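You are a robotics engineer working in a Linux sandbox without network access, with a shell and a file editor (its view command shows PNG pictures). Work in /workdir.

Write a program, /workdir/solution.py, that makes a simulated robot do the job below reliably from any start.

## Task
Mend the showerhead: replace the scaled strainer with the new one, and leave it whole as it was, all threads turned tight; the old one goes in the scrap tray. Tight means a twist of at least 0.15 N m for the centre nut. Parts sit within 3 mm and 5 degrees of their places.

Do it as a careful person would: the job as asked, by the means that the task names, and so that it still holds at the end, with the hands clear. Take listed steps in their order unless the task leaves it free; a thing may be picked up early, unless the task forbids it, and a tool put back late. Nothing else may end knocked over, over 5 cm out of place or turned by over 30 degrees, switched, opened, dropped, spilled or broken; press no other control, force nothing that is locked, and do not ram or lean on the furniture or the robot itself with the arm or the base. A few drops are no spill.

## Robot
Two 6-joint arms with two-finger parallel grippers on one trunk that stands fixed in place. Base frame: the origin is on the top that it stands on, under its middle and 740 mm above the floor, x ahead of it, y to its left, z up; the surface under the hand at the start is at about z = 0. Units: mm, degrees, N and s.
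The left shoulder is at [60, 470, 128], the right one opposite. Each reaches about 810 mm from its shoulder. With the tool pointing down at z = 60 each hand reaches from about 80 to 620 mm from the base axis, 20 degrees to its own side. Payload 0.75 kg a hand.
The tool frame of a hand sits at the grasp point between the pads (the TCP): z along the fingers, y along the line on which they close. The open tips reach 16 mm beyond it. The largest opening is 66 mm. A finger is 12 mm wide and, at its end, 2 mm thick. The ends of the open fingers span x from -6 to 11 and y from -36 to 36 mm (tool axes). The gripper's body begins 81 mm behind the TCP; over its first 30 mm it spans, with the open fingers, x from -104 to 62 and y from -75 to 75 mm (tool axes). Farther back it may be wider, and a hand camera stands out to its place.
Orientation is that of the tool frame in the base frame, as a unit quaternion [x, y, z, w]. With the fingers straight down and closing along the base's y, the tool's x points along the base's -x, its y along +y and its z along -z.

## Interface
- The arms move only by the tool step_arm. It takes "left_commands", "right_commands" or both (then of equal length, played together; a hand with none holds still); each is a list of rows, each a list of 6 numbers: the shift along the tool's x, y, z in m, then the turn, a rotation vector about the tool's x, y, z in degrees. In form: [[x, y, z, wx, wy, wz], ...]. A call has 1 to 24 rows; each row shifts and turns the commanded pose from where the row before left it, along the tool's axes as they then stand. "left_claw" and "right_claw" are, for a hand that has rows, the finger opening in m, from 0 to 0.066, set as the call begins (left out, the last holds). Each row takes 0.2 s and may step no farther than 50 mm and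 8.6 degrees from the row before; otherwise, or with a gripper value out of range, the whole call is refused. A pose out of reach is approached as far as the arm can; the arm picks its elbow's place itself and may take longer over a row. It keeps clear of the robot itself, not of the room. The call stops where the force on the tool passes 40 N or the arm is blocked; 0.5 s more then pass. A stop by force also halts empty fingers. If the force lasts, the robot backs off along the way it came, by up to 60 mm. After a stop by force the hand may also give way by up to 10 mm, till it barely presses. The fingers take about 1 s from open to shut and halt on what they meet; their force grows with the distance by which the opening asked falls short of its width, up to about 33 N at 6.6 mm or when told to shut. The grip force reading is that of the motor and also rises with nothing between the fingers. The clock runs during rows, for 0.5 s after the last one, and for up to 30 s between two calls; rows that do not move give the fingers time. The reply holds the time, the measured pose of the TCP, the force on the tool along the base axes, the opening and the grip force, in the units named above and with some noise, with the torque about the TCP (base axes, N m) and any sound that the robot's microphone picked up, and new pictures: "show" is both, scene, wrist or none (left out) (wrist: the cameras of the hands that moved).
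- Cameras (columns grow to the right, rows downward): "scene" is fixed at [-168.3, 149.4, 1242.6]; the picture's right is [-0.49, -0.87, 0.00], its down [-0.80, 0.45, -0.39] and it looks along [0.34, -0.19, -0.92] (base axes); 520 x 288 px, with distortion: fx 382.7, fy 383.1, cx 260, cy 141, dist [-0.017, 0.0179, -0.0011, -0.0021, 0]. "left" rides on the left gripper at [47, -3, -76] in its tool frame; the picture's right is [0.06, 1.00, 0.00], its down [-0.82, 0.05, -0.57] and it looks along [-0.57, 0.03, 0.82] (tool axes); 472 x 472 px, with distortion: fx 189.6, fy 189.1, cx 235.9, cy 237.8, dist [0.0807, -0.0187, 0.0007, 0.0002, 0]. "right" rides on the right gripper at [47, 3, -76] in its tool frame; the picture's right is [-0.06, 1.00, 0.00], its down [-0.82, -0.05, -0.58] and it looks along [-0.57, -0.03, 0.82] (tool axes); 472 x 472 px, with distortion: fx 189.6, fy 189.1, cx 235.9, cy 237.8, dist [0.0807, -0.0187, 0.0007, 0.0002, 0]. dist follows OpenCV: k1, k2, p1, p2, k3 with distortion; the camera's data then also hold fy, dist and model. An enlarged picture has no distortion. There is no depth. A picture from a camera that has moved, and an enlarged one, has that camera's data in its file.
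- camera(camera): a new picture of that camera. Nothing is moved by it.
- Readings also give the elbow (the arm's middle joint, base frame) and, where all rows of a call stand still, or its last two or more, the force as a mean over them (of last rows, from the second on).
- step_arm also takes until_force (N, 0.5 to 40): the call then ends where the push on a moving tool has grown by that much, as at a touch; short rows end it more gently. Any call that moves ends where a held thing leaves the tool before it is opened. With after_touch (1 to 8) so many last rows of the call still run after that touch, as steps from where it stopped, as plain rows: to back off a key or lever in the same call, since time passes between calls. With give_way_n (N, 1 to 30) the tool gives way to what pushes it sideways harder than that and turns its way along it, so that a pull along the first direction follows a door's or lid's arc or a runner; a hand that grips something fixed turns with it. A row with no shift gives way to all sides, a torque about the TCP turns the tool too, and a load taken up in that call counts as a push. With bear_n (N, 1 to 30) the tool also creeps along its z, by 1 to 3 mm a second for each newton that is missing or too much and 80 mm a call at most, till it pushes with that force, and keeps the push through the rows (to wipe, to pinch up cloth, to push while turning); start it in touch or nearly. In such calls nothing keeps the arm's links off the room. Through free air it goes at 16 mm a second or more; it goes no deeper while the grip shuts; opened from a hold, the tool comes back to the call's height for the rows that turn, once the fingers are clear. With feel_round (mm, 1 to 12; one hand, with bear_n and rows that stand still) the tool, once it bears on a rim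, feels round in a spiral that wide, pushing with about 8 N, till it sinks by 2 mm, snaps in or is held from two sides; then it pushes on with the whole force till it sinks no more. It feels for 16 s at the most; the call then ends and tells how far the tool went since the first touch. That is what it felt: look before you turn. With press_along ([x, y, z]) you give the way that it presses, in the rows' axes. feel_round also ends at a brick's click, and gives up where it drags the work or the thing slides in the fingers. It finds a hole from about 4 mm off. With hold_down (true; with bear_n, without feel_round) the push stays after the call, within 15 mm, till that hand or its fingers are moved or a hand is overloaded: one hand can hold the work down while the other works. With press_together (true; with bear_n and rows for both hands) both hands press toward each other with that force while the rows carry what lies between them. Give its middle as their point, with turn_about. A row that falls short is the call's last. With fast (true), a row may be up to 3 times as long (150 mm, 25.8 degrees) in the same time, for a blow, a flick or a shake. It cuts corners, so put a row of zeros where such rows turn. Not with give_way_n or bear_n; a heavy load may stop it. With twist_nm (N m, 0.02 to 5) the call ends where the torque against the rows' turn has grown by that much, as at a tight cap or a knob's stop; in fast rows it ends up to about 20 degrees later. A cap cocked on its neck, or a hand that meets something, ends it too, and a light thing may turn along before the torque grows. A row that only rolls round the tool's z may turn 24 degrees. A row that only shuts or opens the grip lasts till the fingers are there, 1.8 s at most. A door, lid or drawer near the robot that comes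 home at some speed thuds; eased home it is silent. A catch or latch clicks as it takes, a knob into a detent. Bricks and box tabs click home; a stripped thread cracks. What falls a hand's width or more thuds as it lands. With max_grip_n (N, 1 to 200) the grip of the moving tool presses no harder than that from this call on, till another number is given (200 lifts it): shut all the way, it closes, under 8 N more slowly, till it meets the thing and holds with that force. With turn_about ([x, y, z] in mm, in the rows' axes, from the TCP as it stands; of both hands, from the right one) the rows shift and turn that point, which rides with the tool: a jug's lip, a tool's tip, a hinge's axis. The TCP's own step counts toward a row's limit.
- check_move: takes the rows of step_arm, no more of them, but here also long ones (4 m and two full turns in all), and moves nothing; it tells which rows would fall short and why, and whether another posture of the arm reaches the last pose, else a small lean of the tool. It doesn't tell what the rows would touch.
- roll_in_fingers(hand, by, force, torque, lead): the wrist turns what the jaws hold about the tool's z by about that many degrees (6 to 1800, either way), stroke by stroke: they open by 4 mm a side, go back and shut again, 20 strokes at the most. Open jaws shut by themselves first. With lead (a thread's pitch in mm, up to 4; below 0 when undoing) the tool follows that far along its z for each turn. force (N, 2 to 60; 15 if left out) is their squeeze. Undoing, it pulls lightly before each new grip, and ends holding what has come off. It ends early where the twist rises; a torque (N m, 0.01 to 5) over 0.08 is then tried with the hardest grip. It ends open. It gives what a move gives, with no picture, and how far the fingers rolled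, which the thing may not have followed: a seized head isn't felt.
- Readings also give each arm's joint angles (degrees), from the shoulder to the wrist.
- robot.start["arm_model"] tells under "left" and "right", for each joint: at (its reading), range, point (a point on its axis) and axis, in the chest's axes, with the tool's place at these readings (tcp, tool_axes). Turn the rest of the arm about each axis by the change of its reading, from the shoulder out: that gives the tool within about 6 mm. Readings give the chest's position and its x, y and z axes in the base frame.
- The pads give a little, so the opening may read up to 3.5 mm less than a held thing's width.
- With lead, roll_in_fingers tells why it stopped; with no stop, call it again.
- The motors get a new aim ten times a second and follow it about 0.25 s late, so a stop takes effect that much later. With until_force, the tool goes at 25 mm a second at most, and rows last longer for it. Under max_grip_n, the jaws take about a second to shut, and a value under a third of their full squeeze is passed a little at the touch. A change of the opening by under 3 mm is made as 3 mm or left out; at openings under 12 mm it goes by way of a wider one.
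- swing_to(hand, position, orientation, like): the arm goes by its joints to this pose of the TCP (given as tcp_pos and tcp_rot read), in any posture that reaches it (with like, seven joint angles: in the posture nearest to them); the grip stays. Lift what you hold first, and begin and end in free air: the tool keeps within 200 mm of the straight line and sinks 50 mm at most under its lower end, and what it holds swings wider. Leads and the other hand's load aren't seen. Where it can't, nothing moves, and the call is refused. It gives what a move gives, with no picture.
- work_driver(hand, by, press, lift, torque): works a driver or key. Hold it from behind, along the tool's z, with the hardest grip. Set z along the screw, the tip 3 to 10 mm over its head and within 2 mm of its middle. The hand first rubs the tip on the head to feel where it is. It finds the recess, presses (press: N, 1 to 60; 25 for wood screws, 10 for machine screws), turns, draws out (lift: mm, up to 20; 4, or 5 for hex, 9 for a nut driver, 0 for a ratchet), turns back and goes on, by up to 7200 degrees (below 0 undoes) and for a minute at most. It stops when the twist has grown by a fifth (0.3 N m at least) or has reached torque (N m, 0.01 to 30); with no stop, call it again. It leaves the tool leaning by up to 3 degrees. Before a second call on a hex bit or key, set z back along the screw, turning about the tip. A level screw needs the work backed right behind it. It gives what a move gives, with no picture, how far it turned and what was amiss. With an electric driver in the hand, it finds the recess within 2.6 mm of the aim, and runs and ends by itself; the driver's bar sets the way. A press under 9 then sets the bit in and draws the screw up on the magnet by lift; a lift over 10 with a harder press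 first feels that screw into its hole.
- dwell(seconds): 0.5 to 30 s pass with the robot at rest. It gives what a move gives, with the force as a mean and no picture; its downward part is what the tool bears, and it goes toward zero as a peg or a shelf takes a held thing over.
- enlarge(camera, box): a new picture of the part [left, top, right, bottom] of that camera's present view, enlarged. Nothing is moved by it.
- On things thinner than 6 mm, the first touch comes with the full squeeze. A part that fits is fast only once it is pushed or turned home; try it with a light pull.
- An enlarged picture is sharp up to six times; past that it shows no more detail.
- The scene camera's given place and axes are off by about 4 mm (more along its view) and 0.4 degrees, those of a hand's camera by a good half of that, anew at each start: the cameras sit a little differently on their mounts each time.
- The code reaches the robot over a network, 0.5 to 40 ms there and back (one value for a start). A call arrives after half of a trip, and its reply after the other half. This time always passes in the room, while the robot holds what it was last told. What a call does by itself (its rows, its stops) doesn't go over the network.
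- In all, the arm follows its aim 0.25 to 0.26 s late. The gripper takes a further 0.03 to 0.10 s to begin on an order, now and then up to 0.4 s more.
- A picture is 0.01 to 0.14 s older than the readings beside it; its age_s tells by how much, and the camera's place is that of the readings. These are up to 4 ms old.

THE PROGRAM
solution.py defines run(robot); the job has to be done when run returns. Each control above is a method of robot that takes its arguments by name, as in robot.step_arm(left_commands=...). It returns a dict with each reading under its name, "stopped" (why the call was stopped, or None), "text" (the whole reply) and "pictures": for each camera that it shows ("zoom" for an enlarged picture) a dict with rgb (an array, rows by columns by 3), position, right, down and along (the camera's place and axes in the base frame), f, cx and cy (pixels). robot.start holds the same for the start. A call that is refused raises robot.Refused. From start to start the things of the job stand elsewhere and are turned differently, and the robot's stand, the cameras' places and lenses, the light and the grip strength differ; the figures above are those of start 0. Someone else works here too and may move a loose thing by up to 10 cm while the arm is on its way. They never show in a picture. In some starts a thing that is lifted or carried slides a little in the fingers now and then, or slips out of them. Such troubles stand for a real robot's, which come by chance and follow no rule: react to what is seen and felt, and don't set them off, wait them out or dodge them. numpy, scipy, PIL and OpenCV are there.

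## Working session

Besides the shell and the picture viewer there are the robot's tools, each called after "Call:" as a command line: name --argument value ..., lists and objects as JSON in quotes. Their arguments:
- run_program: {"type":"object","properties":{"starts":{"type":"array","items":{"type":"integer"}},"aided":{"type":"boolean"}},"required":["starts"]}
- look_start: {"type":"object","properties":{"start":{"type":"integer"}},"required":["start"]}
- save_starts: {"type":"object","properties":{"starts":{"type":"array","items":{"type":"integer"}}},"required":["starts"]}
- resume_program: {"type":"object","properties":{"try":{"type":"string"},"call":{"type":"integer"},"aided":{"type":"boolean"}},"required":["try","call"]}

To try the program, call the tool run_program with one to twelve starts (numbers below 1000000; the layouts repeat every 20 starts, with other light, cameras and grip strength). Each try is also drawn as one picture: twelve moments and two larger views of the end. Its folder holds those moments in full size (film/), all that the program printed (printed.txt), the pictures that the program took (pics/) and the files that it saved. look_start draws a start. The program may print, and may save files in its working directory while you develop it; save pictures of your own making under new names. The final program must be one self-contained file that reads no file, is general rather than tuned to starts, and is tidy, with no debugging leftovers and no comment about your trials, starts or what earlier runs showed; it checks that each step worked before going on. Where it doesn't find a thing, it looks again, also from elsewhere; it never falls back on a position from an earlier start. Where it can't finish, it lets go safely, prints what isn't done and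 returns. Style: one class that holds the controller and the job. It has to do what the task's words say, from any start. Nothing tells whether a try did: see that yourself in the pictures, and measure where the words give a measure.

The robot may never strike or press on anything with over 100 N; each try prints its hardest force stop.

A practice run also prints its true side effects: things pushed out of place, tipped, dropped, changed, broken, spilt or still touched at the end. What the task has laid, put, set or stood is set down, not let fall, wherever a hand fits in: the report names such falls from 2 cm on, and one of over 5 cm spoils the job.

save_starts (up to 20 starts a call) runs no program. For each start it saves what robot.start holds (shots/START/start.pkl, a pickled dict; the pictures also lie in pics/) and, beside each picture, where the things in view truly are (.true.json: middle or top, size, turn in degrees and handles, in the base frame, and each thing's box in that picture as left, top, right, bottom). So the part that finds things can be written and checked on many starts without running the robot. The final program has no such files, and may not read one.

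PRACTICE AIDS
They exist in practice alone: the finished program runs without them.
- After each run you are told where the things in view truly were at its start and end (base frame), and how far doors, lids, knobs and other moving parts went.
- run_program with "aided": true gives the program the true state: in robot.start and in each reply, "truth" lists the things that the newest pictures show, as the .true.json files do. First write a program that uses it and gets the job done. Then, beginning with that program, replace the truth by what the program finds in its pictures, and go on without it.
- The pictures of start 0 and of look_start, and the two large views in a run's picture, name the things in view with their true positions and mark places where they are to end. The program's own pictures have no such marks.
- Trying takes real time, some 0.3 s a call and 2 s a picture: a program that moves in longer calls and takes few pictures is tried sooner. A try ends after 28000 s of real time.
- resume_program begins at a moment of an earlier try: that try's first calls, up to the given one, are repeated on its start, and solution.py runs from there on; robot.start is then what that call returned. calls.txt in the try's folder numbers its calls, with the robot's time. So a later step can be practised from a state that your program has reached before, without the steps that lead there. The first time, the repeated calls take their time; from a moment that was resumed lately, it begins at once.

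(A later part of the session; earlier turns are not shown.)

Call:
run_program --starts '[127,48,61,67]' --aided true

```text
start 127: the program ran to its end; ended at 3 s after 1 calls; force stops 0; side effects: none; picture: runs/058_start127/film.png
truly, at the start (base frame, mm): new strainer middle [344.0, 105.0, 18.0], turned -176.0 degrees; spray plate middle [365.0, 10.0, 97.0], turned -90.0 degrees; centre nut middle [365.0, 10.0, 112.0], turned -90.0 degrees; scrap tray top [445.0, -190.0, 15.0], turned -90.0 degrees; showerhead middle [365.0, 10.0, 63.0], turned -90.0 degrees; showerhead work board middle [375.0, 10.0, 6.0], turned -90.0 degrees; scrap tray middle [445.0, -190.0, 24.0], turned -90.0 degrees; showerhead leaflet middle [641.0, -10.0, 133.0], turned -89.0 degrees
truly, at the end (base frame, mm): new strainer middle [344.0, 105.0, 18.0], turned -176.0 degrees; spray plate middle [365.0, 10.0, 97.0], turned -90.0 degrees; centre nut middle [365.0, 10.0, 112.0], turned -90.0 degrees; scrap tray top [445.0, -190.0, 15.0], turned -90.0 degrees; showerhead middle [365.0, 10.0, 63.0], turned -90.0 degrees; scrap tray middle [445.0, -190.0, 24.0], turned -90.0 degrees; showerhead work board middle [375.0, 10.0, 6.0], turned -90.0 degrees; showerhead leaflet middle [641.0, -10.0, 133.0], turned -89.0 degrees
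AttributeError: Can't get local object 'job.<locals>.deep'

start 48: the program ran to its end; ended at 3 s after 1 calls; force stops 0; side effects: none; picture: runs/058_start48/film.png
truly, at the start (base frame, mm): new strainer middle [460.0, 299.0, 18.0], turned -125.0 degrees; spray plate middle [365.0, 10.0, 97.0], turned -90.0 degrees; centre nut middle [365.0, 10.0, 112.0], turned -90.0 degrees; scrap tray top [445.0, -190.0, 15.0], turned -90.0 degrees; scrap tray middle [445.0, -190.0, 24.0], turned -90.0 degrees; showerhead middle [365.0, 10.0, 63.0], turned -90.0 degrees; showerhead work board middle [375.0, 10.0, 6.0], turned -90.0 degrees; showerhead leaflet middle [655.0, -93.0, 133.0], turned -90.0 degrees
truly, at the end (base frame, mm): new strainer middle [460.0, 299.0, 18.0], turned -125.0 degrees; spray plate middle [365.0, 10.0, 97.0], turned -90.0 degrees; centre nut middle [365.0, 10.0, 112.0], turned -90.0 degrees; scrap tray top [445.0, -190.0, 15.0], turned -90.0 degrees; scrap tray middle [445.0, -190.0, 24.0], turned -90.0 degrees; showerhead middle [365.0, 10.0, 63.0], turned -90.0 degrees; showerhead work board middle [375.0, 10.0, 6.0], turned -90.0 degrees; showerhead leaflet middle [655.0, -93.0, 133.0], turned -90.0 degrees
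AttributeError: Can't get local object 'job.<locals>.deep'

start 61: the program ran to its end; ended at 3 s after 1 calls; force stops 0; side effects: none; picture: runs/058_start61/film.png
truly, at the start (base frame, mm): new strainer middle [344.0, 207.0, 18.0], turned -54.0 degrees; spray plate middle [315.0, 10.0, 97.0], turned -90.0 degrees; centre nut middle [315.0, 10.0, 112.0], turned -90.0 degrees; scrap tray top [395.0, -190.0, 15.0], turned -90.0 degrees; showerhead middle [315.0, 10.0, 63.0], turned -90.0 degrees; scrap tray middle [395.0, -190.0, 24.0], turned -90.0 degrees; showerhead work board middle [325.0, 10.0, 6.0], turned -90.0 degrees; showerhead leaflet middle [599.0, -3.0, 133.0], turned -89.0 degrees
truly, at the end (base frame, mm): new strainer middle [344.0, 207.0, 18.0], turned -54.0 degrees; spray plate middle [315.0, 10.0, 97.0], turned -90.0 degrees; centre nut middle [315.0, 10.0, 112.0], turned -90.0 degrees; scrap tray top [395.0, -190.0, 15.0], turned -90.0 degrees; showerhead middle [315.0, 10.0, 63.0], turned -90.0 degrees; scrap tray middle [395.0, -190.0, 24.0], turned -90.0 degrees; showerhead work board middle [325.0, 10.0, 6.0], turned -90.0 degrees; showerhead leaflet middle [599.0, -3.0, 133.0], turned -89.0 degrees
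AttributeError: Can't get local object 'job.<locals>.deep'

start 67: the program ran to its end; ended at 3 s after 1 calls; force stops 0; side effects: none; picture: runs/058_start67/film.png
truly, at the start (base frame, mm): new strainer middle [344.0, 105.0, 18.0], turned -176.0 degrees; spray plate middle [365.0, 10.0, 97.0], turned -90.0 degrees; centre nut middle [365.0, 10.0, 112.0], turned -90.0 degrees; scrap tray top [445.0, -190.0, 15.0], turned -90.0 degrees; showerhead middle [365.0, 10.0, 63.0], turned -90.0 degrees; scrap tray middle [445.0, -190.0, 24.0], turned -90.0 degrees; showerhead work board middle [375.0, 10.0, 6.0], turned -90.0 degrees; showerhead leaflet middle [641.0, -10.0, 133.0], turned -89.0 degrees
truly, at the end (base frame, mm): new strainer middle [344.0, 105.0, 18.0], turned -176.0 degrees; spray plate middle [365.0, 10.0, 97.0], turned -90.0 degrees; centre nut middle [365.0, 10.0, 112.0], turned -90.0 degrees; scrap tray top [445.0, -190.0, 15.0], turned -90.0 degrees; scrap tray middle [445.0, -190.0, 24.0], turned -90.0 degrees; showerhead middle [365.0, 10.0, 63.0], turned -90.0 degrees; showerhead work board middle [375.0, 10.0, 6.0], turned -90.0 degrees; showerhead leaflet middle [641.0, -10.0, 133.0], turned -89.0 degrees
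AttributeError: Can't get local object 'job.<locals>.deep'
```

```bash
cd /workdir && cat jdeep.py && cat jall.py && cat mk.py && cat mkfinal.py && diff v051/p_hand.py p_hand.py; diff v051/p_job.py p_job.py
```

```text
def job(b):
    plain=b.grip_nut
    def deep(swing,force):
        if swing<0 and b.nut_height>109: b.nut.pads=-1.0
        plain(swing,force); b.nut.pads=7.5
    b.grip_nut=deep
    b.mend()
def job(b): b.mend()
import sys,pickle,base64,glob,zlib
# mk.py job.py [rundir call]...
s=''.join(open(f).read() for f in open('parts.txt').read().split())+open('dev.py').read()+open(sys.argv[1]).read()
S={}
for run,i in zip(sys.argv[2::2],sys.argv[3::2]):
    L=pickle.load(open(sorted(glob.glob('runs/'+run) or glob.glob('runs/'+run+'*'))[-1]+'/log.pkl','rb'))
    S[[e[2]['time'] for e in L[:int(i)+1] if 'time' in e[2]][-1]]=base64.b64encode(L[int(i)][3])
if S: s=s.replace('STATE=None','STATE=%r'%S); print(list(S))
open('solution.py','w').write(s)
import re
s=''.join(open(f).read().rstrip('\n')+'\n\n' for f in open('parts.txt').read().split())
s=re.sub(r'(?m)^ *self\.debug\(.*\n','',s)
s=re.sub(r'\n\n\n+(    \S)',r'\n\n\1',s)
s=s.rstrip('\n')+'\n\n\ndef run(robot):\n    ShowerheadMender(robot).mend()\n'
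open('solution.py','w').write(s)
compile(s,'solution.py','exec')
print(len(s.splitlines()),'lines; longest',max(map(len,s.splitlines())))
64,69c64,77
<     def grip(self, arm, part, force=None):
<         """Shut the fingers on a part that is between them."""
<         self.relax(arm)
<         self.jaws(arm, 0, max_grip_n=force or part.force)
<         if self.state[arm.name + "_finger_force"] < 6:
<             self.call("dwell", seconds=1.0)
---
>     def grip(self, arm, part, axes, hold, force=None):
>         """Settle the open fingers round a part and shut them; anew, if the hand has wandered meanwhile."""
>         for tries_left in (3, 2, 1, 0):
>             self.settle(arm, part.place, axes, hold.offset, across=0.9)
>             self.relax(arm)
>             self.jaws(arm, 0, max_grip_n=force or part.force)
>             if self.state[arm.name + "_finger_force"] < 6:
>                 self.call("dwell", seconds=1.0)
>             tcp, tool = self.pose(arm)
>             offset = tool.T @ (part.place - tcp) * [1, 0, 1]
>             self.debug("gripped", part.name, tries_left, offset - hold.offset, self.gap(arm))
>             if norm(offset - hold.offset) < 3 or not tries_left:
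>                 break
>             self.jaws(arm, part.opening)
72,73d79
<         self.relax(arm)
<         tcp, tool = self.pose(arm)
75c81,89
<         arm.hold.axes, arm.hold.offset = tool.T @ part.axes, tool.T @ (part.place - tcp) * [1, 0, 1]
---
>         arm.hold.axes, arm.hold.offset = tool.T @ part.axes, offset
>         self.relax(arm)
> 
>     def reach_for(self, arm, part, axes, hold):
>         """Bring the open fingers down round a part, and grip it."""
>         if abs(self.gap(arm) - part.opening) > 3:
>             self.jaws(arm, part.opening)
>         self.settle(arm, part.place + 16 * UP, axes, hold.offset, across=2.0, height=3.0)
>         self.grip(arm, part, axes, hold)
165c179
<         part = arm.part
---
>         part, hold = arm.part, arm.hold
167c181,183
<             axes = self.stance(arm, part, place, arm.hold, margin=0)
---
>             # Fingertips that reach below the part meet the ground first.
>             rest = place + UP * max(0.0, 1.5 - ((gripper(hold.opening) - hold.offset) @ hold.axes[:, 2]).min())
>             axes = self.stance(arm, part, rest, hold, margin=0)
171c187
<             self.travel(arm, place + above * UP - axes @ arm.hold.offset, axes)
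---
>             self.travel(arm, rest + above * UP - axes @ hold.offset, axes)
173c189
<         if not self.lower(arm, place, axes) and upright:
---
>         if not self.lower(arm, rest, axes) and upright:
177c193
<         part.spot = None
---
>         part.place[2], part.spot = place[2], None
251,258d266
< 
<     def reach_for(self, arm, part, axes, hold):
<         """Bring the open fingers down round a part, and grip it."""
<         if abs(self.gap(arm) - part.opening) > 3:
<             self.jaws(arm, part.opening)
<         self.settle(arm, part.place + 16 * UP, axes, hold.offset, across=2.0, height=3.0)
<         self.settle(arm, part.place, axes, hold.offset, across=0.9)
<         self.grip(arm, part)
27,28c27
<         self.settle(arm, nut.place, pointing_down(self.bearing(arm, self.head) + swing), self.grasp(nut).offset, 0.9)
<         self.grip(arm, nut, force)
---
>         self.grip(arm, nut, pointing_down(self.bearing(arm, self.head) + swing), self.grasp(nut), force)
```

```bash
cd /workdir && cat p_head.py p_hand.py
```

```text
"""Mend a showerhead: take it apart, swap the strainer, and put it together again.

Lengths are in mm and angles in degrees, but joint angles in radians. The place of a part is
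the middle of its underside. A hold is the pose of a part in the frame of the tool that has it.
"""
import contextlib
import itertools
from types import SimpleNamespace

import cv2
import numpy as np
from scipy import ndimage, signal
from scipy.optimize import least_squares
from scipy.spatial import cKDTree
from scipy.spatial.transform import Rotation

UP = np.array([0.0, 0.0, 1.0])


def turn(degrees):
    """The rotation matrix of a rotation vector."""
    return Rotation.from_rotvec(degrees, degrees=True).as_matrix()


def turn_of(matrix):
    """The rotation vector of a rotation matrix."""
    return Rotation.from_matrix(matrix).as_rotvec(degrees=True)


def norm(vectors):
    return np.linalg.norm(vectors, axis=-1)


def unit(vectors):
    return vectors / norm(vectors)[..., None]


def apart(one, other):
    """The distance between points as seen from above."""
    return norm((one - other)[..., :2])


def wrap(angle, period=360.0):
    return (angle + period / 2) % period - period / 2


def level(point, z):
    return np.array([point[0], point[1], z], float)


def pointing_down(yaw, lean=0.0):
    """Tool axes with the fingers down and the camera facing along the heading yaw."""
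    return turn(UP * yaw) @ turn([0, -lean, 0]) @ np.diag([-1.0, 1.0, -1.0])


def heading(axes):
    return np.degrees(np.arctan2(-axes[0, 1], axes[1, 1]))


def tilt(axes):
    """The angle between the z axis and the plumb line."""
    return np.degrees(np.arcsin(min(norm(axes[:2, 2]), 1.0)))


def ring(radius, count):
    angles = 2 * np.pi * np.arange(count) / count
    return radius * np.c_[np.sin(angles), -np.cos(angles), np.zeros(count)]


def grid(centre, count, pitch):
    """A level square of points, count steps to each side of the centre."""
    steps = pitch * np.arange(-count, count + 1)
    return centre + np.stack(np.meshgrid(steps, steps, [0], indexing="ij"), -1)[:, :, 0]


def gripper(opening):
    """Points on sections through a gripper with this opening, in tool axes."""
    side = opening / 2
    sections = [(-2, 9, side + 2.5, 14), (-9, 13, side + 9, -7), (-16, 18, side + 16, -28), (-27, 27, side + 25, -55),
                (-27, 27, 77, -78), (36, 62, 13, -74), (-120, -65, 30, -93), (-40, 40, 40, -170)]
    return np.array([[x, y, z] for low, high, half, z in sections
                     for x in np.linspace(low, high, 5) for y in np.linspace(-half, half, 9)])


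# The robot: its moving joints, their dead bands, their sag for each mm of lever, and, in tool axes,
# the middle of the pads and of the fingertips.
JOINTS = [0, 1, 3, 4, 5, 6]
PLAY = np.radians([0.15, 0.47, 0.25, 0.2, 0.22, 0.18])
SAG = np.radians([0, 1.29, 0.42, 0, 0, 0]) / 500
PAD, TIPS = 11.0, np.array([3.0, 0.0, 16.0])

# Heights in the base frame.
BOARD, TRAY_FLOOR, TRAY_RIM = 11.0, 15.0, 36.0
BOWL_RIM, NEARLY_HOME, THREAD_START, STUD_TOP, TRAVEL, HOIST = 94.0, 105.2, 110.0, 115.0, 153.0, 230.0
STUD_FACE = (2.0, 0.0)

# The centre nut: lead per turn, wrist stroke, radius and height of its dome's edge, and, in N m,
# the twist that counts as tight and the one that it is given.
LEAD, STROKE, DOME = 1.0, 270.0, (12.4, 14.0)
TIGHT, SNUG = 0.15, 0.27

# The parts. seat: height of the underside in the showerhead. circles: round edges, as radius and
# height. holes: drilled pattern, which repeats after the angle period. tint: a colour that the top
# must have, as radius, weights on the logarithms of red, green and blue, and least value.
# pads: height of the grip. width: finger gap when held. bias: place along the tool's x.
STRAINER = dict(seat=63.0, radius=20.0, edges=[(19.8, 7), (19.8, -7), (3.5, 7), (3.5, -7)], holes=None,
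                pads=9.5, width=38.9, opening=55, force=18, bias=3.0)
DISC = dict(pads=10.5, width=21.7, opening=42, force=25, bias=3.0)
PARTS = dict(
    nut=dict(name="centre nut", seat=104.0, radius=14.0, circles=[(12.8, 14)], holes=None,
             edges=[(13, 7), (13, -7), (3, -7)],
             tint=(7, [1, 0, -1], -0.15), pads=7.5, width=25.0, opening=42, force=25, bias=0.6),
    plate=dict(DISC, name="spray plate", seat=90.0, radius=48.0, circles=[(47.8, 3), (12, 14), (3.5, 14)],
               edges=[(48, 1.5), (48, -1.5), (12, 12.5), (3.5, 12.5), (3.5, -1.5)],
               holes=np.vstack([ring(19, 12), ring(27, 18), ring(35, 24), ring(43, 30)]) + 3 * UP,
               hole=0.9, period=60, tint=(31, [1, 0, -1], -0.2)),
    spreader=dict(DISC, name="water spreader", seat=77.0, radius=40.0, circles=[(39.9, 3), (12, 13), (3.5, 13)],
                  edges=[(40, 1.5), (40, -1.5), (12, 11.5), (3.5, 11.5), (3.5, -1.5)],
                  holes=np.vstack([ring(20.95, 12), ring(32.9, 12)]) + 3 * UP,
                  hole=1.9, period=30, tint=(27, [-1, 0, 1], 0.15)),
    old=dict(STRAINER, name="scaled strainer", circles=[(19.8, 13.5), (3.5, 14)], tint=(12, [1, 0, -1], 0.17)),
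    new=dict(STRAINER, name="new strainer", circles=[(17, 14), (19.6, 13.5), (7, 14), (3.5, 14)],
             tint=(5.3, [-0.5, 1, -0.5], 0.12)))


class ShowerheadMender:
    """The controller of both arms, their eyes, and the job."""

    def __init__(self, robot):
        self.robot = robot
        self.state = robot.start
        self.left, self.right = self.make_arm("left", 1), self.make_arm("right", -1)
        self.main, self.helper = self.right, self.left
        self.parts = [SimpleNamespace(**sizes, place=None, axes=np.eye(3), yaw=None, spot=None, fitted=key != "new")
                      for key, sizes in PARTS.items()]
        self.nut, self.plate, self.spreader, self.old, self.new = self.parts
        self.head = self.tray = None
        self.board = grid(np.array([300, 0, BOARD]), 100, 4.0)
        self.bare = np.zeros(self.board.shape[:2], bool)
        self.far_edge = 0.0
        self.nut_height = self.nut.seat
        self.idle_torques = []

    # ------------------------------------------------------------------ handling parts

    def obstacles(self, part):
        """All that is in the way of a hand with this part, as x, y, radius and top of upright cylinders."""
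        things = [(*self.head[:2], 62, 28), (*self.head[:2], 53, BOWL_RIM + 1), (*self.head[:2], 14, 122),
                  (-20, 0, 90, 1000)]
        things += [(*other.place[:2], other.radius, other.place[2] + 17) for other in self.parts
                   if other is not part and other.place is not None and not other.fitted]
        if self.tray:
            things += [(x, y, 3, TRAY_RIM) for x, y in self.tray.walls]
        return np.array(things)

    def clearance(self, points, things):
        """How near these points come to a thing, hollow if its radius is negative, or to the leaning leaflet."""
        gaps = np.sign(things[:, 2]) * norm(points[:, None, :2] - things[:, :2]) - things[:, 2]
        gaps = np.maximum(gaps, points[:, 2:] - things[:, 3])
        return min(gaps.min(), (self.far_edge + 15 + 0.45 * points[:, 2] - points[:, 0]).min())

    @staticmethod
    def grasp(part, lean=0.0):
        """The hold across a part, or its hub, that a hand with this lean gets."""
        axes = pointing_down(0, lean).T
        pads = part.pads + abs(lean) / 20 if abs(lean) < 90 else 5.0
        return SimpleNamespace(axes=axes, offset=[part.bias, 0, PAD] - axes @ UP * pads,
                               width=part.width, opening=part.opening)

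    def stance(self, arm, part, place, hold, margin=3, frame=np.eye(3)):
        """The roomiest tool axes with which this hold has the part at a place, upright in the frame, or None."""
        options, bearing, shape = [], self.bearing(arm, place), gripper(hold.opening) - hold.offset
        things = self.obstacles(part)
        if apart(place, self.head) < 40 and place[2] < BOWL_RIM - 5:
            bowl = [(-49, BOWL_RIM), (49, self.new.seat), (4, STUD_TOP)]
            things = np.array([(*self.head[:2], *size) for size in bowl])
        for spin in range(-180, 180, 15):
            axes = frame @ turn(UP * (bearing + spin - heading(hold.axes.T))) @ hold.axes.T
            points, swing = place + shape @ axes.T, abs(wrap(heading(axes) - bearing))
            if swing < 151 and points[:, 2].min() > min(place[2], BOARD):
                options.append((self.clearance(points, things), swing / 20 + tilt(axes) / 3, axes))
        for room, _, axes in sorted(options, key=lambda option: option[1] - min(option[0], 20)):
            position = place - axes @ hold.offset
            if room > margin and all(self.reaches(arm, position + height * UP, axes) for height in (0, 45)):
                way_up = np.linspace(position + 45 * UP, self.overhead(arm, position, axes), 4)[1:]
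                if all(self.reaches(arm, point, axes) for point in way_up):
                    return axes
        return None

    def choose_grasp(self, part, places, arms, leans=(0, 12, 24, 36)):
        """The hand and hold with the least lean that serve at all these places, or None."""
        for margin in (10, 3):
            for lean in leans:
                for arm in arms:
                    hold = self.grasp(part, lean)
                    if all(self.stance(arm, part, place, hold, margin) is not None for place in places):
                        return arm, hold
        return None

    def held_at(self, arm):
        tcp, tool = self.pose(arm)
        return tcp + tool @ arm.hold.offset

    def holding(self, arm):
        return arm.part is not None and -9 < self.gap(arm) - arm.hold.width < 4

    def grip(self, arm, part, axes, hold, force=None):
        """Settle the open fingers round a part and shut them; anew, if the hand has wandered meanwhile."""
        for tries_left in (3, 2, 1, 0):
            self.settle(arm, part.place, axes, hold.offset, across=0.9)
            self.relax(arm)
            self.jaws(arm, 0, max_grip_n=force or part.force)
            if self.state[arm.name + "_finger_force"] < 6:
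                self.call("dwell", seconds=1.0)
            tcp, tool = self.pose(arm)
            offset = tool.T @ (part.place - tcp) * [1, 0, 1]
            self.debug("gripped", part.name, tries_left, offset - hold.offset, self.gap(arm))
            if norm(offset - hold.offset) < 3 or not tries_left:
                break
            self.jaws(arm, part.opening)
        if abs(self.gap(arm) - part.width) > 3:
            raise RuntimeError(f"the fingers missed the {part.name}")
        arm.part, arm.hold = part, self.grasp(part)
        arm.hold.axes, arm.hold.offset = tool.T @ part.axes, offset
        self.relax(arm)

    def reach_for(self, arm, part, axes, hold):
        """Bring the open fingers down round a part, and grip it."""
        if abs(self.gap(arm) - part.opening) > 3:
            self.jaws(arm, part.opening)
        self.settle(arm, part.place + 16 * UP, axes, hold.offset, across=2.0, height=3.0)
        self.grip(arm, part, axes, hold)

    def release(self, arm):
        """Open the fingers and note where the part was left."""
        part = arm.part
        self.relax(arm)
        part.place, part.axes = self.held_at(arm), turn(UP * heading(self.pose(arm)[1] @ arm.hold.axes))
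        arm.part = None
        self.jaws(arm, part.opening)

    def see_hold(self, arm):
        """See how the part sits in the fingers now. False if it is too far askew to tell."""
        part, (tcp, tool) = arm.part, self.pose(arm)
        if not self.holding(arm):
            raise RuntimeError(f"the {part.name} has slipped out of the fingers")
        guess, part.axes = self.held_at(arm), tool @ arm.hold.axes
        view = self.look(arm, guess + 8 * UP, part.radius + 8)
        seen = self.recognise(view, part, guess, 8, 3) or self.recognise(view, part, guess - 6 * UP, 8, 3)
        self.debug("hold", part.name, arm.hold.offset, seen and (tool.T @ (seen.place - tcp), turn_of(seen.axes), seen.share))
        if seen:
            arm.hold.offset = tool.T @ (seen.place - tcp)
            if part.holes is not None:
                arm.hold.axes = tool.T @ seen.axes
        return seen is not None

    def check_hold(self, arm):
        if not self.see_hold(arm):
            raise RuntimeError(f"the {arm.part.name} sits askew in the fingers")

    def note_place(self, part, seen):
        """Note where a loose part lies: on the table, on the board or in the tray."""
        in_tray = self.tray is not None and apart(seen.place, self.tray.place) < 50
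        ground = TRAY_FLOOR if in_tray else BOARD if seen.place[2] > 0.35 * BOARD else 0.0
        part.place, part.axes = level(seen.place, ground), turn(UP * heading(seen.axes))

    def locate(self, part):
        """Look for a part whose place isn't known, on the stud first, and stand it upright if it has fallen."""
        if part.place is None:
            # A part that has fallen across the stud may hide it.
            with contextlib.suppress(RuntimeError):
                self.visit_head()
                self.on_stud(part)
        for _ in range(4):
            if part.place is not None:
                return
            seen = self.hunt(part)
            part.place, part.axes = seen.place, seen.axes
            if seen.axes[2, 2] > 0.8 and seen.place[2] < BOARD + 5.5:
                self.note_place(part, seen)
                return
            self.salvage(part)
        raise RuntimeError(f"the {part.name} does not stay upright")

    def confirm(self, arm, part):
        """Look at a loose part from where the hand is; it must be about where it was."""
        before, part.place = part.place, None
        seen = self.sight(arm, part, before, depth=4)
        self.debug("confirm", part.name, before, seen)
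        if seen:
            self.note_place(part, seen)
        if seen is None or apart(part.place, before) > 15:
            raise RuntimeError(f"the {part.name} is not where it was")

    def take(self, arm, part, hold):
        """Pick up a loose part."""
        axes = self.stance(arm, part, part.place, hold)
        for above in (45, 20):
            self.travel(arm, part.place + above * UP - axes @ hold.offset, axes, claw=part.opening)
            self.confirm(arm, part)
        self.reach_for(arm, part, axes, hold)
        self.move(arm, self.pose(arm)[0] + 12 * UP, step=4.0)
        self.check_hold(arm)

    def lower(self, arm, place, axes):
        """Lower the held part gently till it rests. False if that is short of the place."""
        height = self.held_at(arm)[2] - place[2]
        while height > 8:
            self.move(arm, place + max(4.0, height - 14) * UP - axes @ arm.hold.offset, axes, step=3.0)
            before, height = height, self.held_at(arm)[2] - place[2]
            if height > before - 4:
                break
        for least in (-0.5, 2.5):
            if height > least:
                self.sink(arm, min(height + 1.5, 7.0))
                height = self.held_at(arm)[2] - place[2]
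        self.debug("lowered", arm.part.name, self.held_at(arm) - place)
        return height < 3 or self.see_hold(arm) and self.held_at(arm)[2] < place[2] + 3

    def set_down(self, arm, place):
        """Set the held part down on the board or in the tray; one that sits askew is left where it rests."""
        part, hold = arm.part, arm.hold
        for above in (32, 16):
            # Fingertips that reach below the part meet the ground first.
            rest = place + UP * max(0.0, 1.5 - ((gripper(hold.opening) - hold.offset) @ hold.axes[:, 2]).min())
            axes = self.stance(arm, part, rest, hold, margin=0)
            if axes is None:
                self.bare &= apart(self.board, place) > 10
                raise RuntimeError(f"there is no way to set the {part.name} down")
            self.travel(arm, rest + above * UP - axes @ hold.offset, axes)
            upright = self.see_hold(arm)
        if not self.lower(arm, rest, axes) and upright:
            self.bare &= apart(self.board, place) > part.radius
            raise RuntimeError(f"something lies under the {part.name}")
        self.release(arm)
        part.place[2], part.spot = place[2], None
        self.move(arm, self.pose(arm)[0] + 35 * UP, axes, step=5.0)
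        self.confirm(arm, part)

    def lift_off(self, part):
        """Take the uppermost part off the stud."""
        arm = self.main
        self.visit_head()
        if not self.on_stud(part):
            raise RuntimeError(f"the {part.name} is not on the stud")
        if part.holes is not None and part.yaw is None:
            part.yaw = heading(part.axes)
        part.place[2] = part.seat
        axes = pointing_down(self.bearing(arm, self.head))
        self.reach_for(arm, part, axes, self.grasp(part))
        self.draw_up(axes)

    def draw_up(self, axes):
        """Draw the held part up the stud and clear of it."""
        arm = self.main
        self.move(arm, level(self.head, STUD_TOP + 8) - axes @ arm.hold.offset, axes, step=2.5)
        self.check_hold(arm)
        if arm.part is self.nut and not self.see_head():
            raise RuntimeError("the showerhead came up with the centre nut")
        arm.part.fitted = False

    def slip_on(self, yaw, seat):
        """Slip the held part over the stud and down to this height, with the tool at about this yaw."""
        arm = self.main
        self.travel(arm, level(self.head + 85 * self.inward(arm, self.head), TRAVEL),
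                    pointing_down(self.bearing(arm, self.head)))
        if self.stud_in(self.look(arm, level(self.head, STUD_TOP), 25), 3) is None:
            raise RuntimeError("the stud is not where it was")
        for offset in [np.zeros(3)] * 3 + list(ring(0.8, 4)) + list(ring(1.6, 6)):
            for _ in range(2):
                axes = turn(UP * (yaw - heading(arm.hold.axes.T))) @ arm.hold.axes.T
                if apart(self.held_at(arm), self.head) > 5:
                    self.travel(arm, level(self.head, STUD_TOP + 12) - axes @ arm.hold.offset, axes)
                    self.check_hold(arm)
            if tilt(axes) > 8:
                raise RuntimeError(f"the {arm.part.name} has tipped in the fingers")
            mouth = level(self.head, STUD_TOP) + offset
            self.settle(arm, mouth + 3 * UP, axes, arm.hold.offset, across=0.55, height=2.0)
            for _ in range(2):
                if self.held_at(arm)[2] > STUD_TOP - 2.8:
                    self.sink(arm, self.held_at(arm)[2] - STUD_TOP + 4.5)
                    self.debug("slip", arm.part.name, self.held_at(arm) - mouth)
            self.check_hold(arm)
            if self.held_at(arm)[2] < STUD_TOP - 2.5 and apart(self.held_at(arm), self.head) < 2.5:
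                arm.part.fitted, arm.part.place = True, level(self.head, seat)
                if not self.lower(arm, level(mouth, seat), axes):
                    raise RuntimeError(f"the {arm.part.name} does not go all the way down")
                return
        raise RuntimeError(f"the {arm.part.name} does not go on the stud")

    def let_go(self):
        """Leave whatever a hand holds in a safe place."""
        for arm in (self.left, self.right):
            part = arm.part
            if part is None:
                if self.gap(arm) < 41:
                    self.jaws(arm, 55)
            elif not self.holding(arm):
                arm.part = part.place = None
                part.fitted = False
                self.jaws(arm, part.opening)
            elif part.fitted:
                self.lower(arm, part.place, self.pose(arm)[1])
                self.release(arm)
            elif arm.hold.axes[2, 2] > -0.5:
                self.lay_down(arm)
            else:
                self.set_down(arm, self.free_spot(part, [arm]))
            self.rise(arm)
```

```bash
cd /workdir && cat p_job.py p_fall.py
```

```text
    # ------------------------------------------------------------------ the centre nut

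    def torque(self):
        """The twist that the main hand gives, clockwise from above."""
        return self.state[self.main.name + "_ft_torque"][2]

    def nut_torque(self):
        """The twist on the nut: that of the hand, less the friction of its wrist."""
        return self.torque() - max(np.median(self.idle_torques or [0.0]), 0.0)

    def nut_in_pads(self):
        return self.gap(self.main) > self.nut.width - 2

    def grip_nut(self, swing, force):
        """Grip the nut on its thread, with the wrist so far anticlockwise of its middle."""
        arm, nut = self.main, self.nut
        if apart(self.pose(arm)[0], self.head) > 25:
            self.visit_head(swing)
        roll = swing - wrap(heading(self.pose(arm)[1]) - self.bearing(arm, self.head))
        self.twist(arm, roll, pace=23.0, claw=nut.opening)
        if not self.see_head():
            self.visit_head(swing)
        if not self.on_stud(nut):
            raise RuntimeError("the centre nut is not on the stud")
        self.nut_height = np.clip(self.nut_height, nut.place[2] - 1, nut.place[2] + 1)
        nut.place[2] = self.nut_height
        self.grip(arm, nut, pointing_down(self.bearing(arm, self.head) + swing), self.grasp(nut), force)

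    def unscrew(self):
        """Undo the nut stroke by stroke, with a light push that steadies the showerhead, till a light pull lifts it."""
        arm, pull = self.main, 4.0
        for _ in range(24):
            self.grip_nut(-STROKE / 2, 14 if self.nut.seat + 0.5 < self.nut_height < THREAD_START - 0.7 else 30)
            nearly_off = self.nut_height > THREAD_START - 0.7
            if not nearly_off:
                self.sink(arm, 1.0)
            if not (self.twist(arm, 20, pace=4.0) and self.twist(arm, STROKE - 20, rise=2.0 * nearly_off)):
                raise RuntimeError(self.state["stopped"])
            self.debug("unscrewed", self.nut_height, self.held_at(arm) - self.head, self.gap(arm))
            if nearly_off:
                if self.held_at(arm)[2] < THREAD_START + 2:
                    self.sink(arm, -pull)
                self.debug("pull", self.held_at(arm) - self.head)
                if self.held_at(arm)[2] > THREAD_START + 2:
                    self.draw_up(pointing_down(heading(self.pose(arm)[1])))
                    return
                pull = min(pull + 0.5, 6.0)
            self.nut_height = min(self.nut_height + LEAD * STROKE / 360, THREAD_START)
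            self.release(arm)
        raise RuntimeError("the centre nut does not come off")

    def screw(self, pace=20.0):
        """One clockwise stroke with a light push. False if it ended on a rising twist."""
        arm = self.main
        self.sink(arm, 1.0)
        roll = self.joints(arm)[5]
        if self.nut_height > NEARLY_HOME:
            free = self.twist(arm, -STROKE, pace=pace, twist_nm=TIGHT) and self.nut_in_pads()
            if free:
                self.idle_torques.append(self.torque())
        else:
            # Short steps: a light grip that slides on round a seated nut would work it out of the pads.
            free = all(self.twist(arm, -15, pace=6.0, twist_nm=TIGHT) and self.nut_in_pads()
                       and self.nut_torque() < TIGHT / 2 for _ in range(int(STROKE / 15)))
        self.nut_height = max(self.nut_height - LEAD * abs(self.joints(arm)[5] - roll) / (2 * np.pi), self.nut.seat)
        self.debug("screwed", free, self.nut_height, self.held_at(arm) - self.head, self.gap(arm), self.torque())
        self.release(arm)
        return free

    def tighten(self):
        """Turn the gripped nut on in small steps, with a light push. True if the measured twist is enough."""
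        arm, twists = self.main, [0.0, 0.0]
        self.sink(arm, 1.0)
        for _ in range(28):
            self.twist(arm, -1.2)
            twists.append(self.nut_torque())
            twist = np.median(twists[-3:])
            self.debug("tight", self.torque(), self.nut_torque(), np.degrees(arm.aim - self.joints(arm))[5], self.gap(arm))
            # Where the twist stays high but grows no more, the showerhead turns along.
            if twist >= SNUG or np.greater(twists, TIGHT).sum() > 12 or not self.nut_in_pads():
                break
        print(f"The centre nut takes a twist of {twist:.2f} N m.")
        return self.nut_in_pads() and twist > 1.4 * TIGHT

    def refit_nut(self):
        """Set the nut on the stud, run it down with a light grip, and tighten it on its seat."""
        arm, nut, binds = self.main, self.nut, 0
        lost = nut.place is None
        self.locate(nut)
        if not nut.fitted:
            if lost:
                self.refit(self.plate)
            self.fetch(nut)
            self.slip_on(self.bearing(arm, self.head) + STROKE / 2, THREAD_START)
            self.nut_height = THREAD_START
            self.screw(pace=12.0)
        for _ in range(20):
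            self.grip_nut(STROKE / 2, 12)
            if self.screw():
                continue
            if self.nut_height > NEARLY_HOME:
                binds += 1
                if binds > 2:
                    break
                continue
            self.grip_nut(0, 33)
            tight = self.tighten()
            self.release(arm)
            if tight:
                return
        self.unscrew()
        raise RuntimeError("the centre nut does not run down its thread")

    # ------------------------------------------------------------------ the job

    def take_stock(self):
        """Make sure of the tray, the new strainer and room for the parts before anything is taken apart."""
        self.find_tray()
        self.free_spot(self.new, [self.left])
        self.new.spot = None
        self.note_place(self.new, self.search(self.left, self.new, BOARD, 5))
        self.bring_near(self.new)
        if self.main is self.left:
            self.free_spot(self.old, [self.main, self.helper])
        for part in (self.plate, self.spreader):
            self.free_spot(part, [self.main])

    def bring_near(self, part):
        """See to it that a loose part lies where the main hand can take it upright."""
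        if self.stance(self.main, part, part.place, self.grasp(part), margin=6) is not None:
            return
        choice = self.choose_grasp(part, [part.place], [self.main, self.helper])
        if choice is None:
            part.place = None
            raise RuntimeError(f"the {part.name} is out of reach")
        arm, hold = choice
        spot = self.free_spot(part, [arm] if arm is self.main else [arm, self.main])
        self.take(arm, part, hold)
        self.set_down(arm, spot)

    def fetch(self, part):
        """Take a fresh look at the stud, and pick up the part that is to go on it."""
        self.bring_near(part)
        self.visit_head()
        self.take(self.main, part, self.grasp(part))

    def remove(self, part):
        """Take a part off the showerhead and lay it on the board."""
        if not part.fitted:
            self.locate(part)
        if part.fitted:
            spot = self.free_spot(part, [self.main])
            if part is self.nut:
                self.unscrew()
            else:
                self.lift_off(part)
            self.set_down(self.main, spot)

    def scrap(self):
        """Take the old strainer out and lay it in the tray, by way of the board if that is too far."""
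        old = self.old
        if not old.fitted:
            self.locate(old)
        self.find_tray()
        if old.fitted:
            direct = self.stance(self.main, old, self.tray.place, self.grasp(old)) is not None
            spot = self.tray.place if direct else self.free_spot(old, [self.main, self.helper])
            self.lift_off(old)
            self.set_down(self.main, spot)
        if apart(old.place, self.tray.place) > 40:
            choice = self.choose_grasp(old, [old.place, self.tray.place], [self.right, self.left])
            if choice is None:
                raise RuntimeError("the scrap tray is out of reach")
            self.take(choice[0], old, choice[1])
            self.set_down(choice[0], self.tray.place)

    def refit(self, part):
        """Put a part on the stud, and see that it sits and is turned as it was."""
        arm = self.main
        self.locate(part)
        if not part.fitted:
            self.fetch(part)
            yaw = self.bearing(arm, self.head)
            if part.yaw is not None:
                swing = wrap(part.yaw + heading(arm.hold.axes.T) - yaw)
                yaw += swing if abs(swing) < 160 else wrap(swing, part.period)
            self.slip_on(yaw, part.seat)
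        for corrections_left in (2, 1, 0):
            if arm.part:
                self.release(arm)
                self.move(arm, self.overhead(arm, self.head, self.pose(arm)[1]), step=5.0)
            self.visit_head()
            if not self.on_stud(part) or part.place[2] > part.seat + 3:
                raise RuntimeError(f"the {part.name} is not in its seat")
            error = 0.0 if part.yaw is None else wrap(part.yaw - heading(part.axes), part.period)
            if abs(error) < 2.5 or not corrections_left:
                return
            self.reach_for(arm, part, pointing_down(self.bearing(arm, self.head)), self.grasp(part))
            self.twist(arm, error, pace=2.0)

    def check_tray(self):
        """See that the old strainer still lies in the tray, and put it there if not."""
        arm = self.find_tray()
        seen, self.old.place = self.sight(arm, self.old, self.tray.place, depth=4), None
        if seen:
            self.note_place(self.old, seen)
        if seen is None or apart(self.old.place, self.tray.place) > 40:
            self.scrap()

    def attempt(self, step, *arguments):
        """Do a step; after a mishap, let go safely and take it up again."""
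        for _ in range(6):
            try:
                self.let_go()
                step(*arguments)
                return True
            except RuntimeError as mishap:
                print(f"Trouble: {mishap}.")
        return False

    def abandon(self, arm):
        """As a last resort, lower what a hand holds till it rests, wherever that is, and open the fingers."""
        tcp, tool = self.pose(arm)
        for z in np.arange(tcp[2], TIPS[2], -5.0):
            self.move(arm, level(tcp, z), tool, step=3.0)
            if self.pose(arm)[0][2] > z + 6:
                break
        self.release(arm)

    def steps(self):
        return [("find the showerhead", self.survey),
                ("find the tray and the new strainer", self.take_stock),
                ("undo the centre nut", self.remove, self.nut),
                ("take off the spray plate", self.remove, self.plate),
                ("take out the water spreader", self.remove, self.spreader),
                ("lay the scaled strainer in the tray", self.scrap),
                ("fit the new strainer", self.refit, self.new),
                ("refit the water spreader", self.refit, self.spreader),
                ("refit the spray plate", self.refit, self.plate),
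                ("screw the centre nut on tight", self.refit_nut),
                ("check the scrap tray", self.check_tray)]

    def mend(self):
        steps = self.steps()
        while steps and self.attempt(*steps[0][1:]):
            steps.pop(0)
        for arm in (self.left, self.right):
            if not self.attempt(self.withdraw, arm) and arm.part:
                with contextlib.suppress(RuntimeError):
                    self.abandon(arm)
                    self.withdraw(arm)
        print("Not done: " + "; ".join(step[0] for step in steps) + "." if steps else "The showerhead is mended.")

    # ------------------------------------------------------------------ fallen parts

    @staticmethod
    def edge_field(view, point, blur):
        """The edges in a view as complex numbers of twice their angle, blurred by so many mm at the point."""
        sigma = max(0.8, blur * view.focal[0] / norm(point - view.position))
        dy, dx = np.gradient(cv2.GaussianBlur(view.rgb.astype(np.float32), (0, 0), sigma) * sigma, axis=(0, 1))
        return np.pad(((dx + 1j * dy) ** 2).sum(2) / ((dx * dx + dy * dy).sum(2) + 25), 1)

    def outline(self, part, poses, eye, count):
        """Edges of a part as seen from the eye: points, tangents, weights, and whether they are sure to show."""
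        middle, axis = poses[:, None, :3], poses[:, None, 3:]
        (outer, half), circle = part.edges[0], ring(1, count)
        across = unit(np.cross(axis, eye - middle))
        front = np.cross(across, axis)
        spokes = circle[:, :1] * across + circle[:, 1:2] * front
        for radius, height in part.edges:
            points = middle + height * axis + radius * spokes
            face, flank = np.sum((eye - points) * axis, 2) * height > 0, np.sum((eye - points) * spokes, 2) > 0
            weights = (face ^ flank) + 0.7 * (face & flank) if radius == outer else 0.4 * face
            yield points, np.roll(spokes, count // 4, 1), weights * radius ** 0.5, True
        sides, knurls = [-90, 90], [-40, -20, 0, 20, 40]
        for lines in (sides, knurls) if part is self.nut else (sides,):
            angles, heights = np.array(list(itertools.product(np.radians(lines), [-0.6, 0.6]))).T[..., None]
            points = middle + outer * (np.sin(angles) * across + np.cos(angles) * front) + half * heights * axis
            yield points, axis, half * count / 22 * np.sum(front * unit(eye - middle), 2), lines is sides

    def match(self, part, poses, views, fields, count):
        """How well edges of all directions follow the part's own in the views; a pose is its middle and its axis."""
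        (outer, half), scores = part.edges[0], []
        for view, field in zip(views, fields):
            votes = lopsided = 0
            for points, tangents, weights, sure in self.outline(part, poses, view.position, count):
                pixels = self.project(view, points)
                along = (self.project(view, points + 0.2 * tangents) - pixels) @ [1, 1j] + 1e-9
                x, y = np.clip(pixels + 1.5, 0, len(field) - 1).astype(int).T
                fits = -weights * (field[y, x].T * along.conj() / along).real
                votes += np.maximum(np.sum(fits - 0.3 * weights, 1), -np.inf if sure else 0.0)
                lopsided += np.sum(fits * along / along.conj(), 1)
            scores.append((votes - 0.5 * abs(lopsided)) / count / (1.35 * outer ** 0.5 + half / 7.5))
        return 0.7 * np.sort(scores, 0)[-3:].mean(0) + 0.3 * np.maximum(scores, 0).mean(0)

    def fit_pose(self, part, views, centre, reach):
        """The pose of a part that lies any way up within reach of the centre, or None."""
        random = np.random.default_rng(0)
        poses = np.c_[centre + reach * random.uniform(-1, 1, (24000, 3)), unit(random.normal(size=(24000, 3)))]
        known = cKDTree([thing[:2] for thing in self.obstacles(part) if thing[2] > 10])

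        def rate(tried):
            return self.match(part, tried, views, fields, count) - (known.query(tried[:, :2])[0] < 15)

        for blur, count, kept in ((2.5, 16, 1200), (1.2, 32, 200), (0.6, 48, 40)):
            fields = [self.edge_field(view, centre, blur) for view in views]
            poses = poses[np.argsort(-np.concatenate([rate(some) for some in np.array_split(poses, 20)]))[:kept]]
            scores = rate(poses)
            for step in blur * np.geomspace(2, 0.4, 60):
                tried = poses + random.normal(size=poses.shape) * np.repeat([step, 1.5 * step / part.radius], 3)
                tried[:, 3:] = unit(tried[:, 3:]) * random.choice([1, 1, 1, -1], (kept, 1))
                gains = rate(tried) - scores
                poses[gains > 0], scores = tried[gains > 0], scores + np.maximum(gains, 0)
        middle, axis = poses[scores.argmax()].reshape(2, 3)
        if part in (self.old, self.new):
            axis = axis * np.sign(axis[2])
        axes = turn(unit(np.cross(UP, axis)) * np.degrees(np.arccos(axis[2])))
        half = part.edges[0][1] * axis
        tinted = any(self.tinted(view, part, middle + face, axes) for view in views for face in (half, -half))
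        self.debug("pose", part.name, centre, len(views), float(scores.max()), tinted, middle, axis)
        if not tinted or scores.max() < 0.06 + part.radius / 200:
            return None
        return SimpleNamespace(place=middle - half, axes=axes)

    def strays(self, part):
        """Where a lost part may be, as centre and reach: on the board, the showerhead, the tray, or the table."""
        clear = np.any([self.bare_board(view, self.board + 13 * UP, 4.0) for view in self.map_board(self.main)], 0)
        hull = cv2.convexHull(cv2.findNonZero(np.uint8(ndimage.binary_opening(clear, iterations=4))))
        covered = (cv2.fillConvexPoly(np.zeros(clear.shape, np.uint8), hull, 1) > 0) & ~clear
        odds = ndimage.gaussian_filter(1.0 * covered, 2.5)
        for thing in [*self.obstacles(part), level(self.tray.place, 45)]:
            odds *= apart(self.board, thing[:3]) > thing[2] + 9
        options = [(0.5, level(self.head, BOWL_RIM), [55, 55, 28]), (0.3, self.tray.place + 20 * UP, [55, 55, 20])]
        while odds.max() > 0.25 and len(options) < 7:
            place = self.board.reshape(-1, 3)[odds.argmax()]
            options.append((odds.max(), place + 20 * UP, [35, 35, 25]))
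            odds *= apart(self.board, place) > 45
        for _, centre, reach in sorted(options, key=lambda option: -option[0]):
            yield centre, reach
        yield self.search(self.main, part, BOARD, 5).place, [30, 30, 25]

    def close_views(self, point, radius):
        """Enlarged pictures of a ball round the point, from all sides that the nearer hand gets to."""
        arm, views = min(self.left, self.right, key=lambda arm: apart(arm.points[0], point)), []
        for swing in (-120, -60, 0, 60, 120):
            axes = pointing_down(self.bearing(arm, point) + swing)
            position = self.overhead(arm, point + 50 * axes[:, 0] + 80 * UP, axes)
            room = self.clearance(position + gripper(66) @ axes.T, self.obstacles(None))
            if room > 8 and self.reaches(arm, position, axes):
                self.travel(arm, position, axes, claw=66)
                views.append(self.look(arm, point, radius))
        return views

    def hunt(self, part):
        """The pose of a part that may have fallen."""
        for centre, reach in self.strays(part):
            views = self.close_views(centre, part.radius + reach[0])
            seen = self.fit_pose(part, views, centre, reach) if len(views) > 1 else None
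            if seen:
                return seen
        raise RuntimeError(f"the {part.name} is not to be found within reach")

    @staticmethod
    def pinch(part, side, pitch):
        """The hold on a part's two faces at its edge, with the fingers pitched against them by so much."""
        half, swing = part.edges[0][1], turn([pitch * side, 0, 0])
        axes = swing @ turn([90 * side, 0, 0])
        return SimpleNamespace(axes=axes, offset=TIPS + swing @ UP * (part.radius - 15) - axes @ UP * half,
                               width=2 * half, opening=2 * half + 18)

    def salvage(self, part):
        """Pick up a part that lies askew, in whatever way there is room for, and put it down more upright."""
        holds = [self.grasp(part, lean) for lean in (0, 18, -18, 36, 0)]
        holds[-1].opening = part.width + 7
        holds += [self.pinch(part, side, pitch) for pitch in (0, 12, -12, 24, -24, 38, -38) for side in (1, -1)
                  if abs(pitch) < part.radius]
        holds += [self.grasp(part, lean) for lean in (-130, -138) if part is self.nut]
        for margin, hold, arm in itertools.product((2, -3, -8), holds, (self.main, self.helper)):
            axes = self.stance(arm, part, part.place, hold, margin, part.axes)
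            if axes is not None:
                break
        else:
            part.place = None
            raise RuntimeError(f"there is no way to pick up the {part.name}")
        self.debug("salvage", arm.name, margin, hold.opening, turn_of(hold.axes), axes[:, 2], heading(axes))
        position, part.place = part.place - axes @ hold.offset, None
        self.travel(arm, position - 30 * axes[:, 2] + 20 * UP, axes, claw=hold.opening)
        self.settle(arm, position - 30 * axes[:, 2], axes, np.zeros(3), across=2.0, height=2.0)
        self.move(arm, position, axes, step=3.0)
        self.debug("there", self.pose(arm)[0] - position)
        self.jaws(arm, 0, max_grip_n=part.force)
        side = -round(hold.axes[1, 2])
        arm.part, arm.hold = part, self.pinch(part, side, 0) if side else hold
        self.move(arm, position + 45 * UP - 15 * axes[:, 2], axes, step=4.0)
        self.debug("lifted", self.gap(arm))
        self.travel(arm, self.overhead(arm, level(position, HOIST), axes), axes)
        self.let_go()

    def lay_down(self, arm):
        """Set a part that is held edgeways on its lowest edge, open, and lower it on one finger till it lies."""
        part, hold = arm.part, arm.hold
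        slant = pointing_down(0) @ turn([50, 38, 0] * unit(np.cross(UP, hold.axes[:, 2])))
        tips = (13 - part.radius) * unit(level(slant[:, 2], 0)) + (5 + 0.4 * hold.opening) * UP
        last = SimpleNamespace(axes=slant.T, offset=TIPS - slant.T @ tips, opening=hold.opening)
        spot = self.free_spot(part, [arm], last)
        self.bare &= apart(self.board, spot) > 10
        axes = self.stance(arm, part, spot, last)
        ahead, normal = unit(level(axes[:, 2], 0)), axes @ hold.axes[:, 2]
        contact = spot + part.radius * (ahead - unit(normal * normal[2] - UP)) - axes @ hold.offset
        self.travel(arm, self.overhead(arm, level(contact, HOIST), axes), axes)
        self.move(arm, contact + 20 * UP, axes, step=12.0)
        self.settle(arm, contact + UP, axes, np.zeros(3), across=3.0, height=1.5)
        self.debug("contact", self.pose(arm)[0] - contact, self.gap(arm))
        arm.part = None
        self.jaws(arm, hold.opening)
        self.move(arm, spot - axes @ last.offset, axes, step=3.0)
        self.move(arm, spot - axes @ last.offset - 20 * ahead, axes, step=2.0)
        self.debug("laid", self.pose(arm)[0] - (spot - axes @ last.offset - 20 * ahead))
```

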